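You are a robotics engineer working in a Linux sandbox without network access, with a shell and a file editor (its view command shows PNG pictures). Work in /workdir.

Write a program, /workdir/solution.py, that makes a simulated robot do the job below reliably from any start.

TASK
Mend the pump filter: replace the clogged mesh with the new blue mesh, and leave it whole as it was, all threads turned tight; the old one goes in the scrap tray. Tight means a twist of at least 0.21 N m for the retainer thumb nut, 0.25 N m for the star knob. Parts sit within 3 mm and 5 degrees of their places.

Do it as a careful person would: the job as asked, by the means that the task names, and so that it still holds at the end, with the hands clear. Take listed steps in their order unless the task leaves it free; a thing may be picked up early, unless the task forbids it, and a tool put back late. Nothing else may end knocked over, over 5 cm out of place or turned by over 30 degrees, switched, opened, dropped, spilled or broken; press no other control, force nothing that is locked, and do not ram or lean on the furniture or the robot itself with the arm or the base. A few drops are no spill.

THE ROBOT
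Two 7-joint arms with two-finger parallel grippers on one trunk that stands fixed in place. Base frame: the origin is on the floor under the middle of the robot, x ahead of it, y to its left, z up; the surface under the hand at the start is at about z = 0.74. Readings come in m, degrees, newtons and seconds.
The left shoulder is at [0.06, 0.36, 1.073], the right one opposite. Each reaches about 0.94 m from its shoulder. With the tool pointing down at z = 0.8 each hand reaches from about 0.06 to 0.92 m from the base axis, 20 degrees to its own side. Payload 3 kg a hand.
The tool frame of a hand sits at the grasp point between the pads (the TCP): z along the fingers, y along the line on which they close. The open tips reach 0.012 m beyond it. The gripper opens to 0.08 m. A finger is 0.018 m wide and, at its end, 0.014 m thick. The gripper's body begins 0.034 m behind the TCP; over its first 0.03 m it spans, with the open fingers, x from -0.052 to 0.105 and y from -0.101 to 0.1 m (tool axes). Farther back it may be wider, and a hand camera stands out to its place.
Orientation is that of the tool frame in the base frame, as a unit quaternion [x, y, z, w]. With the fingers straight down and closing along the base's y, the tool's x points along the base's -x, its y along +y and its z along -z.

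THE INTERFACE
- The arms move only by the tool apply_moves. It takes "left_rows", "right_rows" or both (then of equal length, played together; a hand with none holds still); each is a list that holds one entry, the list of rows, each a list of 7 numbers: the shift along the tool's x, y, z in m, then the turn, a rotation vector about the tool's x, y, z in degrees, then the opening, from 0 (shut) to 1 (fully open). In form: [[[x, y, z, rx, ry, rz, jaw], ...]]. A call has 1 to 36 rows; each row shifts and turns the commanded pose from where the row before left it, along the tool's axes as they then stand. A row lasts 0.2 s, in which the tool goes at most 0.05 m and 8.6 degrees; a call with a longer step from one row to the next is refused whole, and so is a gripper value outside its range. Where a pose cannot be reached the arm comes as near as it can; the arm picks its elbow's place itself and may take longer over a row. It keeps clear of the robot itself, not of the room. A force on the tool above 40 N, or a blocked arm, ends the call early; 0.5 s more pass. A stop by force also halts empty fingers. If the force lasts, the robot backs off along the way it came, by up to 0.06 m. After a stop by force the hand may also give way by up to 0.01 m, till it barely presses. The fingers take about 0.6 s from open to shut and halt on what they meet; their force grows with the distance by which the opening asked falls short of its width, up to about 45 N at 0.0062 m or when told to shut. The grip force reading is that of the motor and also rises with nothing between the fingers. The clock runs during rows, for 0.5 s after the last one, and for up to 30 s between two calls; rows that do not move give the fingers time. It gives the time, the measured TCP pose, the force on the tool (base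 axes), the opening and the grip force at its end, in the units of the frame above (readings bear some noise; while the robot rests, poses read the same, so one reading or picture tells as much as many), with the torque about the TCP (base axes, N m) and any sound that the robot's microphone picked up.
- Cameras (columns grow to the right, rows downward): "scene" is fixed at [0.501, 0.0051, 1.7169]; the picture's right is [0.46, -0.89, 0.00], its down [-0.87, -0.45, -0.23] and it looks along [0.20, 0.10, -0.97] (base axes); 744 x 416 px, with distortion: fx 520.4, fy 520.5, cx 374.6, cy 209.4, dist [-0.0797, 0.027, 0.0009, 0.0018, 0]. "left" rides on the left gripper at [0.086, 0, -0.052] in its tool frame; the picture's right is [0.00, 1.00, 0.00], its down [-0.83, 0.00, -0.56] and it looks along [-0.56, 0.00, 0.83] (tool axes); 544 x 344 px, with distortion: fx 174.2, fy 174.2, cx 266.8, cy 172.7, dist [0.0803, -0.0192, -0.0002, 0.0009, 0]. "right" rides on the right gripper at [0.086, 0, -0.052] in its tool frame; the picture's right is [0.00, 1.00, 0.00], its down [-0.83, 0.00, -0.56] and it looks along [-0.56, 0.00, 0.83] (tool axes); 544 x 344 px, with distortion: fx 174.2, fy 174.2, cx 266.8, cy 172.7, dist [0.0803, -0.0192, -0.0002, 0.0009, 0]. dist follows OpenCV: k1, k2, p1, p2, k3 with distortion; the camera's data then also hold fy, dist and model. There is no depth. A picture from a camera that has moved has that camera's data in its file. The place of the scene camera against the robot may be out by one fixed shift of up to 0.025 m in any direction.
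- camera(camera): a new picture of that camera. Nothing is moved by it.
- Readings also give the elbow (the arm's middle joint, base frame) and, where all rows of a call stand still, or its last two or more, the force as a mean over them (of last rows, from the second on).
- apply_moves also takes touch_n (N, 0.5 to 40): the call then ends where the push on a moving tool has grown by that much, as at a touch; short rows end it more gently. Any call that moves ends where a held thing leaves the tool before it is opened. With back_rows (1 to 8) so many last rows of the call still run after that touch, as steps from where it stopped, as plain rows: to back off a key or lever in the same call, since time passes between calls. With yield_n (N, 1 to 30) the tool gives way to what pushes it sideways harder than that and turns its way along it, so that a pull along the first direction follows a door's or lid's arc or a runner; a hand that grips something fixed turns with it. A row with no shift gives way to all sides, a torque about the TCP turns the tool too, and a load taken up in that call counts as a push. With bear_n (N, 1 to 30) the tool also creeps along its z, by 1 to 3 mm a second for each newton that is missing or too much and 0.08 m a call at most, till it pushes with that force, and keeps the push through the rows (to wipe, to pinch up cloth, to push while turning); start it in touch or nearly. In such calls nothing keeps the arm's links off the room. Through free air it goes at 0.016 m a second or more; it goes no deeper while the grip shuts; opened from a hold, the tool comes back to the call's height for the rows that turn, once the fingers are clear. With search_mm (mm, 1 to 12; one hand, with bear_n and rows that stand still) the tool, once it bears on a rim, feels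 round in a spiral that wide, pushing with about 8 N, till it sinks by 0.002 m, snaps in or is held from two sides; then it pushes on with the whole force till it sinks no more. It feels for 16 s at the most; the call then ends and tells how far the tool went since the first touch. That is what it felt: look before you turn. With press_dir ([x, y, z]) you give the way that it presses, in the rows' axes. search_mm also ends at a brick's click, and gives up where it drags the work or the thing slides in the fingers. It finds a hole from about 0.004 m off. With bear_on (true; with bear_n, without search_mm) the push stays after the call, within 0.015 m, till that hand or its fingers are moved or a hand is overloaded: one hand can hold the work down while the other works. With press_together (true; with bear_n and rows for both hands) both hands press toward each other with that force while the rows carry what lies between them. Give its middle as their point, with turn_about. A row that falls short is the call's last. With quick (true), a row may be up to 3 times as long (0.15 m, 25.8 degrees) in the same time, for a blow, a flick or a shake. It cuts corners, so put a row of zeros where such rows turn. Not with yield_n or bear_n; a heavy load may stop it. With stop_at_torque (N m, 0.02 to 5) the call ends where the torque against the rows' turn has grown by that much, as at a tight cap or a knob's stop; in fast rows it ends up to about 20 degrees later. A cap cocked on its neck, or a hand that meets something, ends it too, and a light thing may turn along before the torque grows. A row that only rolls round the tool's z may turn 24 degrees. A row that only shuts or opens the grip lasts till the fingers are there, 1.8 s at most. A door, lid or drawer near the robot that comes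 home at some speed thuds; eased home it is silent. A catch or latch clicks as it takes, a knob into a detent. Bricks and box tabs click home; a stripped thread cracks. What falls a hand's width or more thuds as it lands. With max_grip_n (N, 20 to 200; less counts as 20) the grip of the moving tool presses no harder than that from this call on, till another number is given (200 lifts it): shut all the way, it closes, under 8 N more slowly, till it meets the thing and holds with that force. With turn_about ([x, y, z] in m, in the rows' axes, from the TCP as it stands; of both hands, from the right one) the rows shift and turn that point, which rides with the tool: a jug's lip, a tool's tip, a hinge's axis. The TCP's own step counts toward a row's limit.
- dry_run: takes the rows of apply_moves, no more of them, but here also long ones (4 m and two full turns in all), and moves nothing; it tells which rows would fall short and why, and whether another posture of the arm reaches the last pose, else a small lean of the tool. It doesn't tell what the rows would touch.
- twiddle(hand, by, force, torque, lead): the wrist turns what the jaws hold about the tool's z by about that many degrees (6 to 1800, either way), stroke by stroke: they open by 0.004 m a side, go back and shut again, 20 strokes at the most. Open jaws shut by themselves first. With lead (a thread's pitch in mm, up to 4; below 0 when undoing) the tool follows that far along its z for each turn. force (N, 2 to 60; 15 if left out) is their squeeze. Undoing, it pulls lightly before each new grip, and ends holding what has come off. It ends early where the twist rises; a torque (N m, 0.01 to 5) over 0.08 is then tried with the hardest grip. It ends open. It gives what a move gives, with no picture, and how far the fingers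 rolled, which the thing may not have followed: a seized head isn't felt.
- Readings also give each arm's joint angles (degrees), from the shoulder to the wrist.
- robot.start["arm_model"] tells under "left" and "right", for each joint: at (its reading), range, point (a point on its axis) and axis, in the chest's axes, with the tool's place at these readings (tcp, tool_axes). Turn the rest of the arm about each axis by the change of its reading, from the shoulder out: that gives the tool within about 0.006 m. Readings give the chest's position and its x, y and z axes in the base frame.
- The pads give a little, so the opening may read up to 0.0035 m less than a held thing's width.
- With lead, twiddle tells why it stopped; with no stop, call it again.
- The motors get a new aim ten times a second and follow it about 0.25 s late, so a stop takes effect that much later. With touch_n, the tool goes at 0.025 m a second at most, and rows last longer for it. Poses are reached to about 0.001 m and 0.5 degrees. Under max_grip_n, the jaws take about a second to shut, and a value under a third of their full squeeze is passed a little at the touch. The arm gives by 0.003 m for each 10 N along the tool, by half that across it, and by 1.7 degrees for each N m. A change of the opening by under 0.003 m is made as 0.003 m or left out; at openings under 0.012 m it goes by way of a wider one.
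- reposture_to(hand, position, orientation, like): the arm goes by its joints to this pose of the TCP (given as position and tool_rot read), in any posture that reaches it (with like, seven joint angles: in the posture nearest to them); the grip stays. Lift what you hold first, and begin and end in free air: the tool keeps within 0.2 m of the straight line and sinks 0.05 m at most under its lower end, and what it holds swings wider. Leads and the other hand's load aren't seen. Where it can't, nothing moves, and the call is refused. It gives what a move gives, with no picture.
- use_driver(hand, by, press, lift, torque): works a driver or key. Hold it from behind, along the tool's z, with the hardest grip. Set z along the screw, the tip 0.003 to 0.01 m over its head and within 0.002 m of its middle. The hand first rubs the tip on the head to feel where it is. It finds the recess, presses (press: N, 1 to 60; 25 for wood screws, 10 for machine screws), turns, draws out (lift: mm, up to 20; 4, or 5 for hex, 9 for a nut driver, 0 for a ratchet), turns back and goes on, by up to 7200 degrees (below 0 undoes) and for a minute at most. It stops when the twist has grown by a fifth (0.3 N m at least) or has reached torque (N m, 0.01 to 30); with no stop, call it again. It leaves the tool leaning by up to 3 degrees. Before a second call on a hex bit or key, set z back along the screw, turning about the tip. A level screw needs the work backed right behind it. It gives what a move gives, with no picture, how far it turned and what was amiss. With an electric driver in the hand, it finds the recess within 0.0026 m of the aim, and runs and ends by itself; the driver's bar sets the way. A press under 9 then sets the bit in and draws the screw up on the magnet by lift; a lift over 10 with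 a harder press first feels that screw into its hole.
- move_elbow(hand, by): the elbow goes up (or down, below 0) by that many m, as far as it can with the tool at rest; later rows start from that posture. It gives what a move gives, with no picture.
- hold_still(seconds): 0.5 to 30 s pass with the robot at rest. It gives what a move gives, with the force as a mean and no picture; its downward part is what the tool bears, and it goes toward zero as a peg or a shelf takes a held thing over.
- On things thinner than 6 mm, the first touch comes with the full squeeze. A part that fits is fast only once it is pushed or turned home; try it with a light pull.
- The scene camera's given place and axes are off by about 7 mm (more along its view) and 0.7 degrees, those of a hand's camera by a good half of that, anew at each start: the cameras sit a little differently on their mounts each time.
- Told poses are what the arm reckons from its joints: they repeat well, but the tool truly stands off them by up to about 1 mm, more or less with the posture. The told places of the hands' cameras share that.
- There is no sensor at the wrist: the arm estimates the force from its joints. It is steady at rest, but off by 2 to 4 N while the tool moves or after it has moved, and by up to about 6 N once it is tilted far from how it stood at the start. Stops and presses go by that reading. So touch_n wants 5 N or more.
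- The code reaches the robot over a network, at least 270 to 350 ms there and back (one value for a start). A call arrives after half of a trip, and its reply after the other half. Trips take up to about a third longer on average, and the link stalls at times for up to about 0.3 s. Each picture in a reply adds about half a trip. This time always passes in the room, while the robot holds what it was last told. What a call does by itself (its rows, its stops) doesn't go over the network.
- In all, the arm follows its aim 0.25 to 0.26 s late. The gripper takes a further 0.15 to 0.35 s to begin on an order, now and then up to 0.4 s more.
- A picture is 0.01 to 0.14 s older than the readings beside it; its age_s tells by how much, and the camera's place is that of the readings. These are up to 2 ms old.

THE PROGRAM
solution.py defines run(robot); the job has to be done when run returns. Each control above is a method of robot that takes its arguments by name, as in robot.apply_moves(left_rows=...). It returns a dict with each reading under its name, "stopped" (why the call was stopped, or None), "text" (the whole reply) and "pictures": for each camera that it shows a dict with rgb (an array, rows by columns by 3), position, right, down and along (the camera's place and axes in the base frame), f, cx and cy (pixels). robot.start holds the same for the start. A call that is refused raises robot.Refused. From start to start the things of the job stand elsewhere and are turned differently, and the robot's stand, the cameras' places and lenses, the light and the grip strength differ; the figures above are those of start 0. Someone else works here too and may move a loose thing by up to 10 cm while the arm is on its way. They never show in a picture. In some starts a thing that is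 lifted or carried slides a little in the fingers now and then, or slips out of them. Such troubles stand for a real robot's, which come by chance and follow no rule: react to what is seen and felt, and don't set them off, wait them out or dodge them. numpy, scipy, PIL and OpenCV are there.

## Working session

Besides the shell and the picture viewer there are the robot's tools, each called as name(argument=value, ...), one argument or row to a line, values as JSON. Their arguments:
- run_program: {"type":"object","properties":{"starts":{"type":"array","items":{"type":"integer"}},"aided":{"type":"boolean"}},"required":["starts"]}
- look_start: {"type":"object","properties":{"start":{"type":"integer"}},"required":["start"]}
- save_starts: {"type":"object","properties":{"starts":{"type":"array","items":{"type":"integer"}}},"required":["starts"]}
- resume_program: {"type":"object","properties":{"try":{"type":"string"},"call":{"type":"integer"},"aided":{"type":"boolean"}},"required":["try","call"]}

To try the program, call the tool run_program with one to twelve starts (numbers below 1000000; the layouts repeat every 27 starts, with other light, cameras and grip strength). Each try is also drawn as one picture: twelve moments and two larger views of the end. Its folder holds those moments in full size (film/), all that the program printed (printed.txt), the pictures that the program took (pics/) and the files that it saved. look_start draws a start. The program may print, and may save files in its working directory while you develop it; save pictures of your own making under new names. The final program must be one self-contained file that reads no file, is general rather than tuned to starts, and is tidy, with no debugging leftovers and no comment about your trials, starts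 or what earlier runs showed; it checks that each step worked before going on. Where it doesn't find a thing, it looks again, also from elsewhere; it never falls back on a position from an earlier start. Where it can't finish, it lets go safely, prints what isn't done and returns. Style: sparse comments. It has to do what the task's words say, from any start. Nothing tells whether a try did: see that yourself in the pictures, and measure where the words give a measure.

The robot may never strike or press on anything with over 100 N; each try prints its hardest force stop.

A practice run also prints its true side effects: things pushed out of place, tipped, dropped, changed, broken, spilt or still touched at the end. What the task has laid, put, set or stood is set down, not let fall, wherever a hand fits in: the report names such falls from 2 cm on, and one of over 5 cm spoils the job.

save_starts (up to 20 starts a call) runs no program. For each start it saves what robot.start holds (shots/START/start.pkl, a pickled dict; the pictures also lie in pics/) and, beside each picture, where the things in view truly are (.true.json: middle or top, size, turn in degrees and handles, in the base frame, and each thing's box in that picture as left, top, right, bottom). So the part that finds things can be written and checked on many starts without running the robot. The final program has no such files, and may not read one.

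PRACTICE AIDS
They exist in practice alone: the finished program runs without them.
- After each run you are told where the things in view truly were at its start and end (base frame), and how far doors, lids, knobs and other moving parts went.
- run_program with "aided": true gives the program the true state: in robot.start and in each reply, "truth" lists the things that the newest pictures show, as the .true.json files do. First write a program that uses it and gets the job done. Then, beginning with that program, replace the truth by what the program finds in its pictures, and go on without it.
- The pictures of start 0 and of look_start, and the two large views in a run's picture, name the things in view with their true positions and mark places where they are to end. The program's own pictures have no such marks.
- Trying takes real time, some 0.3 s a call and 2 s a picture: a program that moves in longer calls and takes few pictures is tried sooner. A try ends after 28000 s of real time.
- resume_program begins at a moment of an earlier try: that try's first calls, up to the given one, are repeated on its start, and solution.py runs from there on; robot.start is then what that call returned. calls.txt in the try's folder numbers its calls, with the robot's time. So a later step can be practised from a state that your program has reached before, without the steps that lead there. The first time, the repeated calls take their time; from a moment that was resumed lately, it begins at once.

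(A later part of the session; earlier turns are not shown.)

run_program(
  starts=[1081,1082,1083,1084,1086,1088,1092,1093,1096,1098,1100,1106],
)

```text
start 1081: the program ran to its end; ended at 880 s after 326 calls; force stops 0; side effects: none; picture: runs/031_start1081/film.png
truly, at the start (base frame, m): pump filter block middle [0.786, -0.057, 0.817], turned -62.0 degrees; blue mesh middle [0.72, -0.317, 0.777], turned -115.0 degrees; filter bowl middle [0.786, -0.057, 0.83], turned -62.0 degrees; star knob middle [0.786, -0.057, 0.889], turned -62.0 degrees; scrap top [0.754, 0.171, 0.744], turned -86.0 degrees; scrap tray middle [0.754, 0.171, 0.752], turned -86.0 degrees; parts board middle [0.699, -0.406, 0.75], turned -90.0 degrees; white work shorts middle [0.694, 0.471, 0.773], its own corners (two of the hem, then the upper outer ends) [[0.648, 0.481, 0.741], [0.657, 0.352, 0.741], [0.762, 0.352, 0.746], [0.787, 0.501, 0.742]], the middle of its top edge [0.714, 0.395, 0.741], 18% lying open
truly, at the end (base frame, m): pump filter block middle [0.784, -0.057, 0.817], turned -61.0 degrees; blue mesh middle [0.784, -0.058, 0.816], turned -90.0 degrees; filter bowl middle [0.784, -0.057, 0.83], turned 118.0 degrees; star knob middle [0.784, -0.057, 0.889], turned -1.0 degrees; clogged mesh middle [0.753, 0.173, 0.773], turned -47.0 degrees; scrap top [0.754, 0.171, 0.744], turned -86.0 degrees; white work shorts middle [0.694, 0.471, 0.773], its own corners (two of the hem, then the upper outer ends) [[0.648, 0.481, 0.741], [0.657, 0.352, 0.741], [0.762, 0.352, 0.746], [0.787, 0.501, 0.742]], the middle of its top edge [0.714, 0.395, 0.741], 18% lying open; parts board middle [0.699, -0.406, 0.75], turned -90.0 degrees
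truly, parts that move: battery pack B latch turns from 0 (shut) to 60 (open) degrees: 0 at the start, 0 to 0 on the way, 0 at the end; battery pack A latch turns from 0 (shut) to 60 (open) degrees: 0 at the start, 0 to 0 on the way, 0 at the end
bowl: the bowl slipped out of the fingers
bowl: the bowl slipped out of the fingers
The filter is mended.

start 1082: the program ran to its end; ended at 812 s after 305 calls; force stops 0; side effects: none; picture: runs/031_start1082/film.png
truly, at the start (base frame, m): pump filter block middle [0.816, -0.168, 0.817], turned -110.0 degrees; blue mesh middle [0.841, -0.331, 0.777], turned 70.0 degrees; filter bowl middle [0.816, -0.168, 0.83], turned -110.0 degrees; star knob middle [0.816, -0.168, 0.889], turned -110.0 degrees; scrap top [0.831, 0.159, 0.744], turned -109.0 degrees; parts board middle [0.789, -0.456, 0.75], turned -89.0 degrees; scrap tray middle [0.831, 0.159, 0.752], turned -109.0 degrees
truly, at the end (base frame, m): pump filter block middle [0.816, -0.167, 0.817], turned -109.0 degrees; blue mesh middle [0.816, -0.168, 0.816], turned 83.0 degrees; filter bowl middle [0.817, -0.167, 0.83], turned -111.0 degrees; star knob middle [0.816, -0.167, 0.889], turned 176.0 degrees; clogged mesh middle [0.803, 0.136, 0.773], turned -90.0 degrees; scrap top [0.831, 0.159, 0.744], turned -109.0 degrees; white work shorts middle [0.744, 0.421, 0.773], its own corners (two of the hem, then the upper outer ends) [[0.698, 0.431, 0.741], [0.707, 0.302, 0.741], [0.811, 0.303, 0.746], [0.837, 0.451, 0.742]], the middle of its top edge [0.764, 0.345, 0.741], 18% lying open
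truly, parts that move: battery pack A latch turns from 0 (shut) to 60 (open) degrees: 0 at the start, 0 to 0 on the way, 0 at the end
The filter is mended.

start 1083: the program ran to its end; ended at 871 s after 319 calls; force stops 0; side effects: none; picture: runs/031_start1083/film.png
truly, at the start (base frame, m): pump filter block middle [0.705, -0.208, 0.817], turned -112.0 degrees; blue mesh middle [0.711, -0.357, 0.777], turned -134.0 degrees; filter bowl middle [0.705, -0.208, 0.83], turned -112.0 degrees; star knob middle [0.705, -0.208, 0.889], turned -112.0 degrees; scrap top [0.819, 0.092, 0.744], turned -66.0 degrees; scrap tray middle [0.819, 0.092, 0.752], turned -66.0 degrees; folded work shorts middle [0.75, 0.219, 0.658], turned -89.0 degrees; white work shorts middle [0.744, 0.421, 0.773], its own corners (two of the hem, then the upper outer ends) [[0.698, 0.431, 0.741], [0.707, 0.302, 0.741], [0.811, 0.303, 0.746], [0.837, 0.451, 0.742]], the middle of its top edge [0.764, 0.345, 0.741], 18% lying open; folded work shorts middle [0.745, 0.213, 0.642], turned -91.0 degrees; parts board middle [0.789, -0.47, 0.75], turned -90.0 degrees
truly, at the end (base frame, m): pump filter block middle [0.704, -0.208, 0.817], turned -112.0 degrees; blue mesh middle [0.704, -0.209, 0.816], turned -123.0 degrees; filter bowl middle [0.704, -0.207, 0.83], turned 153.0 degrees; star knob middle [0.704, -0.208, 0.889], turned 51.0 degrees; clogged mesh middle [0.829, 0.092, 0.773], turned -94.0 degrees; scrap top [0.819, 0.092, 0.744], turned -66.0 degrees; white work shorts middle [0.744, 0.421, 0.773], its own corners (two of the hem, then the upper outer ends) [[0.698, 0.431, 0.741], [0.707, 0.302, 0.741], [0.811, 0.303, 0.746], [0.837, 0.451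, 0.742]], the middle of its top edge [0.764, 0.345, 0.741], 18% lying open
truly, parts that move: battery pack A latch turns from 0 (shut) to 60 (open) degrees: 0 at the start, 0 to 0 on the way, 0 at the end
bowl: the bowl slipped out of the fingers
The filter is mended.

start 1084: the program ran to its end; ended at 826 s after 302 calls; force stops 0; side effects: none; picture: runs/031_start1084/film.png
truly, at the start (base frame, m): pump filter block middle [0.737, -0.12, 0.817], turned -63.0 degrees; blue mesh middle [0.803, -0.338, 0.777], turned -70.0 degrees; filter bowl middle [0.737, -0.12, 0.83], turned -63.0 degrees; star knob middle [0.737, -0.12, 0.889], turned -63.0 degrees; scrap top [0.76, 0.114, 0.744], turned -107.0 degrees; scrap tray middle [0.76, 0.114, 0.752], turned -107.0 degrees
truly, at the end (base frame, m): pump filter block middle [0.735, -0.12, 0.817], turned -62.0 degrees; blue mesh middle [0.736, -0.12, 0.816], turned -52.0 degrees; filter bowl middle [0.735, -0.12, 0.83], turned -62.0 degrees; star knob middle [0.735, -0.12, 0.889], turned -51.0 degrees; clogged mesh middle [0.761, 0.121, 0.773], turned -47.0 degrees; scrap top [0.76, 0.114, 0.744], turned -107.0 degrees; white work shorts middle [0.744, 0.421, 0.773], its own corners (two of the hem, then the upper outer ends) [[0.698, 0.431, 0.741], [0.707, 0.302, 0.741], [0.812, 0.302, 0.746], [0.837, 0.451, 0.742]], the middle of its top edge [0.764, 0.345, 0.741], 18% lying open
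truly, parts that move: battery pack A latch turns from 0 (shut) to 60 (open) degrees: 0 at the start, 0 to 0 on the way, 0 at the end
The filter is mended.

start 1086: the program ran to its end; ended at 859 s after 316 calls; force stops 0; side effects: none; picture: runs/031_start1086/film.png
truly, at the start (base frame, m): pump filter block middle [0.724, -0.191, 0.817], turned -137.0 degrees; blue mesh middle [0.633, -0.446, 0.777], turned -40.0 degrees; filter bowl middle [0.724, -0.191, 0.83], turned -137.0 degrees; star knob middle [0.724, -0.191, 0.889], turned -137.0 degrees; scrap top [0.77, 0.151, 0.744], turned -81.0 degrees; scrap tray middle [0.77, 0.151, 0.752], turned -81.0 degrees; white work shorts middle [0.744, 0.421, 0.773], its own corners (two of the hem, then the upper outer ends) [[0.698, 0.431, 0.741], [0.707, 0.302, 0.741], [0.811, 0.303, 0.746], [0.837, 0.451, 0.742]], the middle of its top edge [0.764, 0.345, 0.741], 18% lying open; parts board middle [0.766, -0.458, 0.75], turned -93.0 degrees
truly, at the end (base frame, m): pump filter block middle [0.722, -0.193, 0.817], turned -136.0 degrees; filter bowl middle [0.723, -0.193, 0.83], turned -136.0 degrees; star knob middle [0.722, -0.193, 0.889], turned -47.0 degrees; clogged mesh middle [0.771, 0.151, 0.773], turned -115.0 degrees; scrap top [0.77, 0.151, 0.744], turned -81.0 degrees; white work shorts middle [0.744, 0.421, 0.773], its own corners (two of the hem, then the upper outer ends) [[0.698, 0.431, 0.741], [0.707, 0.302, 0.741], [0.811, 0.303, 0.746], [0.837, 0.451, 0.742]], the middle of its top edge [0.764, 0.345, 0.741], 18% lying open
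truly, parts that move: battery pack A latch turns from 0 (shut) to 60 (open) degrees: 0 at the start, 0 to 0 on the way, 0 at the end
star knob: the fingers missed the star knob
The filter is mended.

start 1088: the program ran to its end; ended at 866 s after 309 calls; force stops 0; side effects: none; picture: runs/031_start1088/film.png
truly, at the start (base frame, m): pump filter block middle [0.769, 0.009, 0.817], turned -41.0 degrees; blue mesh middle [0.796, -0.231, 0.777], turned 174.0 degrees; filter bowl middle [0.769, 0.009, 0.83], turned -41.0 degrees; star knob middle [0.769, 0.009, 0.889], turned -41.0 degrees; scrap top [0.84, 0.232, 0.744], turned -57.0 degrees; scrap tray middle [0.84, 0.232, 0.752], turned -57.0 degrees; parts board middle [0.818, -0.305, 0.75], turned -77.0 degrees
truly, at the end (base frame, m): pump filter block middle [0.769, 0.014, 0.817], turned -51.0 degrees; blue mesh middle [0.77, 0.014, 0.816], turned -177.0 degrees; filter bowl middle [0.77, 0.014, 0.83], turned -50.0 degrees; star knob middle [0.769, 0.014, 0.889], turned 32.0 degrees; clogged mesh middle [0.839, 0.23, 0.773], turned -24.0 degrees; scrap top [0.84, 0.232, 0.744], turned -57.0 degrees
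The filter is mended.

start 1092: the program ran to its end; ended at 981 s after 346 calls; force stops 0; side effects: none; picture: runs/031_start1092/film.png
truly, at the start (base frame, m): pump filter block middle [0.791, -0.092, 0.817], turned -91.0 degrees; blue mesh middle [0.807, -0.336, 0.777], turned -11.0 degrees; filter bowl middle [0.791, -0.092, 0.83], turned -91.0 degrees; star knob middle [0.791, -0.092, 0.889], turned -91.0 degrees; scrap top [0.845, 0.129, 0.744], turned -120.0 degrees; scrap tray middle [0.845, 0.129, 0.752], turned -120.0 degrees; parts board middle [0.755, -0.435, 0.75], turned -95.0 degrees; white work shorts middle [0.744, 0.421, 0.773], its own corners (two of the hem, then the upper outer ends) [[0.698, 0.431, 0.741], [0.707, 0.302, 0.741], [0.812, 0.302, 0.746], [0.837, 0.451, 0.742]], the middle of its top edge [0.764, 0.345, 0.741], 18% lying open
truly, at the end (base frame, m): pump filter block middle [0.787, -0.091, 0.817], turned -88.0 degrees; blue mesh middle [0.787, -0.091, 0.816], turned -53.0 degrees; filter bowl middle [0.788, -0.091, 0.83], turned 67.0 degrees; star knob middle [0.787, -0.091, 0.889], turned -113.0 degrees; clogged mesh middle [0.86, 0.132, 0.773], turned -75.0 degrees; scrap top [0.845, 0.129, 0.744], turned -120.0 degrees; white work shorts middle [0.744, 0.421, 0.773], its own corners (two of the hem, then the upper outer ends) [[0.698, 0.431, 0.741], [0.707, 0.302, 0.741], [0.812, 0.302, 0.746], [0.837, 0.451, 0.742]], the middle of its top edge [0.764, 0.345, 0.741], 18% lying open
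truly, parts that move: battery pack A latch turns from 0 (shut) to 60 (open) degrees: 0 at the start, 0 to 0 on the way, 0 at the end; battery pack B latch turns from 0 (shut) to 60 (open) degrees: 0 at the start, 0 to 0 on the way, 0 at the end
bowl: the bowl slipped out of the fingers
The filter is mended.

start 1093: the program ran to its end; ended at 871 s after 308 calls; force stops 1, the hardest at 40 N; side effects: none; picture: runs/031_start1093/film.png
truly, at the start (base frame, m): pump filter block middle [0.723, -0.001, 0.817], turned -36.0 degrees; blue mesh middle [0.666, -0.246, 0.777], turned 55.0 degrees; filter bowl middle [0.723, -0.001, 0.83], turned -36.0 degrees; star knob middle [0.723, -0.001, 0.889], turned -36.0 degrees; scrap top [0.854, 0.293, 0.744], turned -88.0 degrees; scrap tray middle [0.854, 0.293, 0.752], turned -88.0 degrees; parts board middle [0.766, -0.273, 0.75], turned -96.0 degrees; white work shorts middle [0.744, 0.571, 0.773], its own corners (two of the hem, then the upper outer ends) [[0.698, 0.581, 0.741], [0.707, 0.452, 0.741], [0.812, 0.452, 0.746], [0.837, 0.601, 0.742]], the middle of its top edge [0.764, 0.495, 0.741], 18% lying open; folded work shorts middle [0.745, 0.363, 0.642], turned -91.0 degrees
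truly, at the end (base frame, m): pump filter block middle [0.723, 0.006, 0.817], turned -39.0 degrees; filter bowl middle [0.724, 0.006, 0.83], turned -38.0 degrees; star knob middle [0.723, 0.006, 0.889], turned -104.0 degrees; clogged mesh middle [0.86, 0.304, 0.773], turned -15.0 degrees; scrap top [0.854, 0.293, 0.744], turned -88.0 degrees
truly, parts that move: battery pack C latch turns from 0 (shut) to 60 (open) degrees: -0 at the start, -0 to -0 on the way, -0 at the end; battery pack B latch turns from 0 (shut) to 60 (open) degrees: 0 at the start, 0 to 0 on the way, 0 at the end
The filter is mended.

start 1096: the program ran to its end; ended at 872 s after 311 calls; force stops 0; side effects: none; picture: runs/031_start1096/film.png
truly, at the start (base frame, m): pump filter block middle [0.797, -0.074, 0.817], turned -119.0 degrees; blue mesh middle [0.821, -0.363, 0.777], turned 35.0 degrees; filter bowl middle [0.797, -0.074, 0.83], turned -119.0 degrees; star knob middle [0.797, -0.074, 0.889], turned -119.0 degrees; scrap top [0.913, 0.147, 0.744], turned -105.0 degrees; parts board middle [0.82, -0.402, 0.75], turned -77.0 degrees
truly, at the end (base frame, m): pump filter block middle [0.789, -0.072, 0.817], turned -115.0 degrees; blue mesh middle [0.79, -0.073, 0.816], turned 59.0 degrees; filter bowl middle [0.79, -0.072, 0.83], turned -116.0 degrees; star knob middle [0.789, -0.072, 0.889], turned 122.0 degrees; clogged mesh middle [0.922, 0.148, 0.773], turned -98.0 degrees; scrap top [0.913, 0.147, 0.744], turned -105.0 degrees
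The filter is mended.

start 1098: the program ran to its end; ended at 842 s after 304 calls; force stops 0; side effects: none; picture: runs/031_start1098/film.png
truly, at the start (base frame, m): pump filter block middle [0.796, -0.135, 0.817], turned -65.0 degrees; blue mesh middle [0.854, -0.351, 0.777], turned -94.0 degrees; filter bowl middle [0.796, -0.135, 0.83], turned -65.0 degrees; star knob middle [0.796, -0.135, 0.889], turned -65.0 degrees; scrap top [0.738, 0.138, 0.744], turned -57.0 degrees; scrap tray middle [0.738, 0.138, 0.752], turned -57.0 degrees; white work shorts middle [0.744, 0.421, 0.773], its own corners (two of the hem, then the upper outer ends) [[0.698, 0.431, 0.741], [0.707, 0.302, 0.741], [0.812, 0.302, 0.746], [0.837, 0.451, 0.742]], the middle of its top edge [0.764, 0.345, 0.741], 18% lying open
truly, at the end (base frame, m): pump filter block middle [0.796, -0.135, 0.817], turned -64.0 degrees; blue mesh middle [0.796, -0.135, 0.816], turned -76.0 degrees; filter bowl middle [0.797, -0.135, 0.83], turned -64.0 degrees; star knob middle [0.796, -0.135, 0.889], turned 151.0 degrees; clogged mesh middle [0.747, 0.157, 0.773], turned -44.0 degrees; scrap top [0.738, 0.138, 0.744], turned -57.0 degrees; white work shorts middle [0.744, 0.421, 0.773], its own corners (two of the hem, then the upper outer ends) [[0.698, 0.431, 0.741], [0.707, 0.302, 0.741], [0.812, 0.302, 0.746], [0.837, 0.451, 0.742]], the middle of its top edge [0.764, 0.345, 0.741], 18% lying open
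The filter is mended.

start 1100: the program ran to its end; ended at 879 s after 309 calls; force stops 0; side effects: none; picture: runs/031_start1100/film.png
truly, at the start (base frame, m): pump filter block middle [0.699, 0.014, 0.817], turned -127.0 degrees; blue mesh middle [0.676, -0.247, 0.777], turned -1.0 degrees; filter bowl middle [0.699, 0.014, 0.83], turned -127.0 degrees; star knob middle [0.699, 0.014, 0.889], turned -127.0 degrees; scrap top [0.733, 0.242, 0.744], turned -105.0 degrees
truly, at the end (base frame, m): pump filter block middle [0.698, 0.014, 0.817], turned -125.0 degrees; blue mesh middle [0.698, 0.014, 0.816], turned -100.0 degrees; filter bowl middle [0.698, 0.013, 0.83], turned -96.0 degrees; star knob middle [0.698, 0.014, 0.889], turned 86.0 degrees; clogged mesh middle [0.739, 0.245, 0.773], turned -108.0 degrees; scrap top [0.733, 0.242, 0.744], turned -105.0 degrees; white work shorts middle [0.694, 0.521, 0.773], its own corners (two of the hem, then the upper outer ends) [[0.648, 0.531, 0.741], [0.657, 0.402, 0.741], [0.762, 0.402, 0.746], [0.787, 0.551, 0.742]], the middle of its top edge [0.714, 0.445, 0.741], 18% lying open; parts board middle [0.711, -0.36, 0.75], turned -97.0 degrees
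The filter is mended.

start 1106: the program ran to its end; ended at 914 s after 327 calls; force stops 0; side effects: none; picture: runs/031_start1106/film.png
truly, at the start (base frame, m): pump filter block middle [0.708, -0.144, 0.817], turned -43.0 degrees; blue mesh middle [0.697, -0.296, 0.754], turned -4.0 degrees; filter bowl middle [0.708, -0.144, 0.83], turned -43.0 degrees; star knob middle [0.708, -0.144, 0.889], turned -43.0 degrees; scrap top [0.694, 0.111, 0.744], turned -82.0 degrees; scrap tray middle [0.694, 0.111, 0.752], turned -82.0 degrees; parts board middle [0.713, -0.457, 0.75], turned -94.0 degrees
truly, at the end (base frame, m): pump filter block middle [0.707, -0.142, 0.817], turned -45.0 degrees; blue mesh middle [0.706, -0.141, 0.816], turned 62.0 degrees; filter bowl middle [0.708, -0.142, 0.83], turned -44.0 degrees; star knob middle [0.707, -0.142, 0.889], turned 56.0 degrees; clogged mesh middle [0.696, 0.119, 0.773], turned -25.0 degrees; scrap top [0.694, 0.111, 0.744], turned -82.0 degrees; white work shorts middle [0.694, 0.421, 0.773], its own corners (two of the hem, then the upper outer ends) [[0.648, 0.431, 0.741], [0.657, 0.302, 0.741], [0.762, 0.302, 0.746], [0.787, 0.451, 0.742]], the middle of its top edge [0.714, 0.345, 0.741], 18% lying open; parts board middle [0.713, -0.457, 0.75], turned -94.0 degrees
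truly, parts that move: battery pack A latch turns from 0 (shut) to 60 (open) degrees: 0 at the start, 0 to 0 on the way, 0 at the end
The filter is mended.
```

```bash
cd /workdir; md5sum solution.py runs/031_start1093/solution.py; python3 - <<'E'
import cv2,glob,numpy as np,os
rows=[]
for r in ('031_start1086','031_start1093'):
    fs=sorted(glob.glob(f'runs/{r}/pics/*_right.png'))[-26:-2]
    ims=[]
    for f in fs:
        im=cv2.imread(f)[20:260,170:370]; im=cv2.resize(im,(160,192),interpolation=cv2.INTER_AREA)
        cv2.putText(im,r[-4:]+' '+os.path.basename(f)[:3],(3,14),0,0.5,(0,0,255),1); ims.append(im)
    rows+=[np.hstack(ims[k:k+8]) for k in (0,8,16)]
cv2.imwrite('tmp/m1.png',np.vstack(rows))
E
```

```text
ac26ab61b6644d7f246582a4f16e69a4  solution.py
ac26ab61b6644d7f246582a4f16e69a4  runs/031_start1093/solution.py
```

View /workdir/tmp/m1.png

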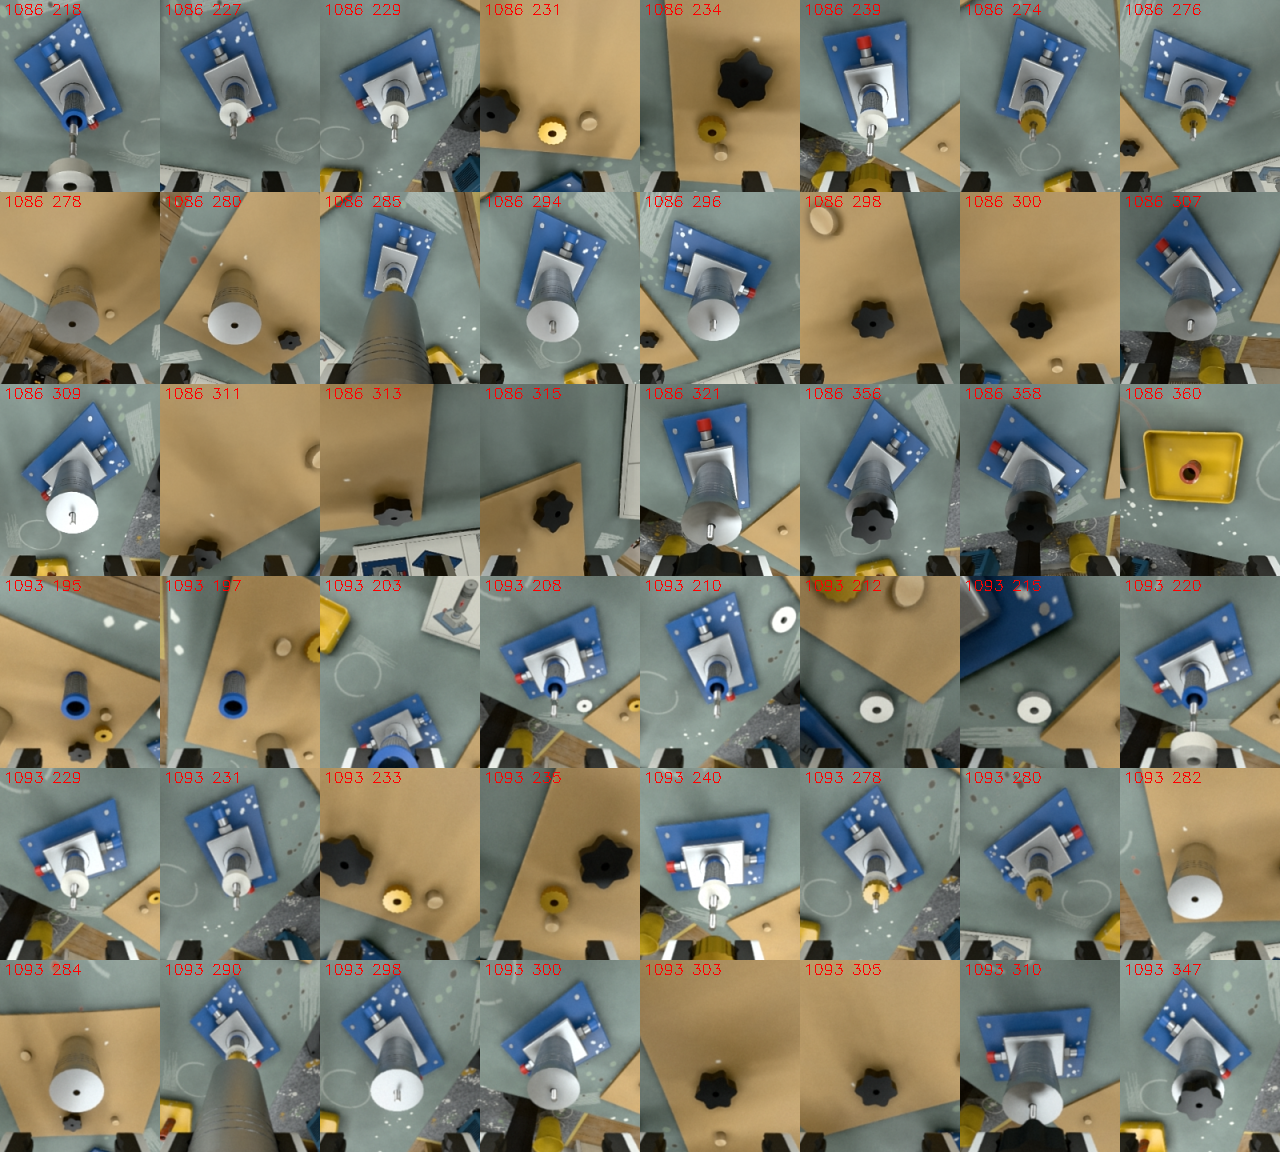

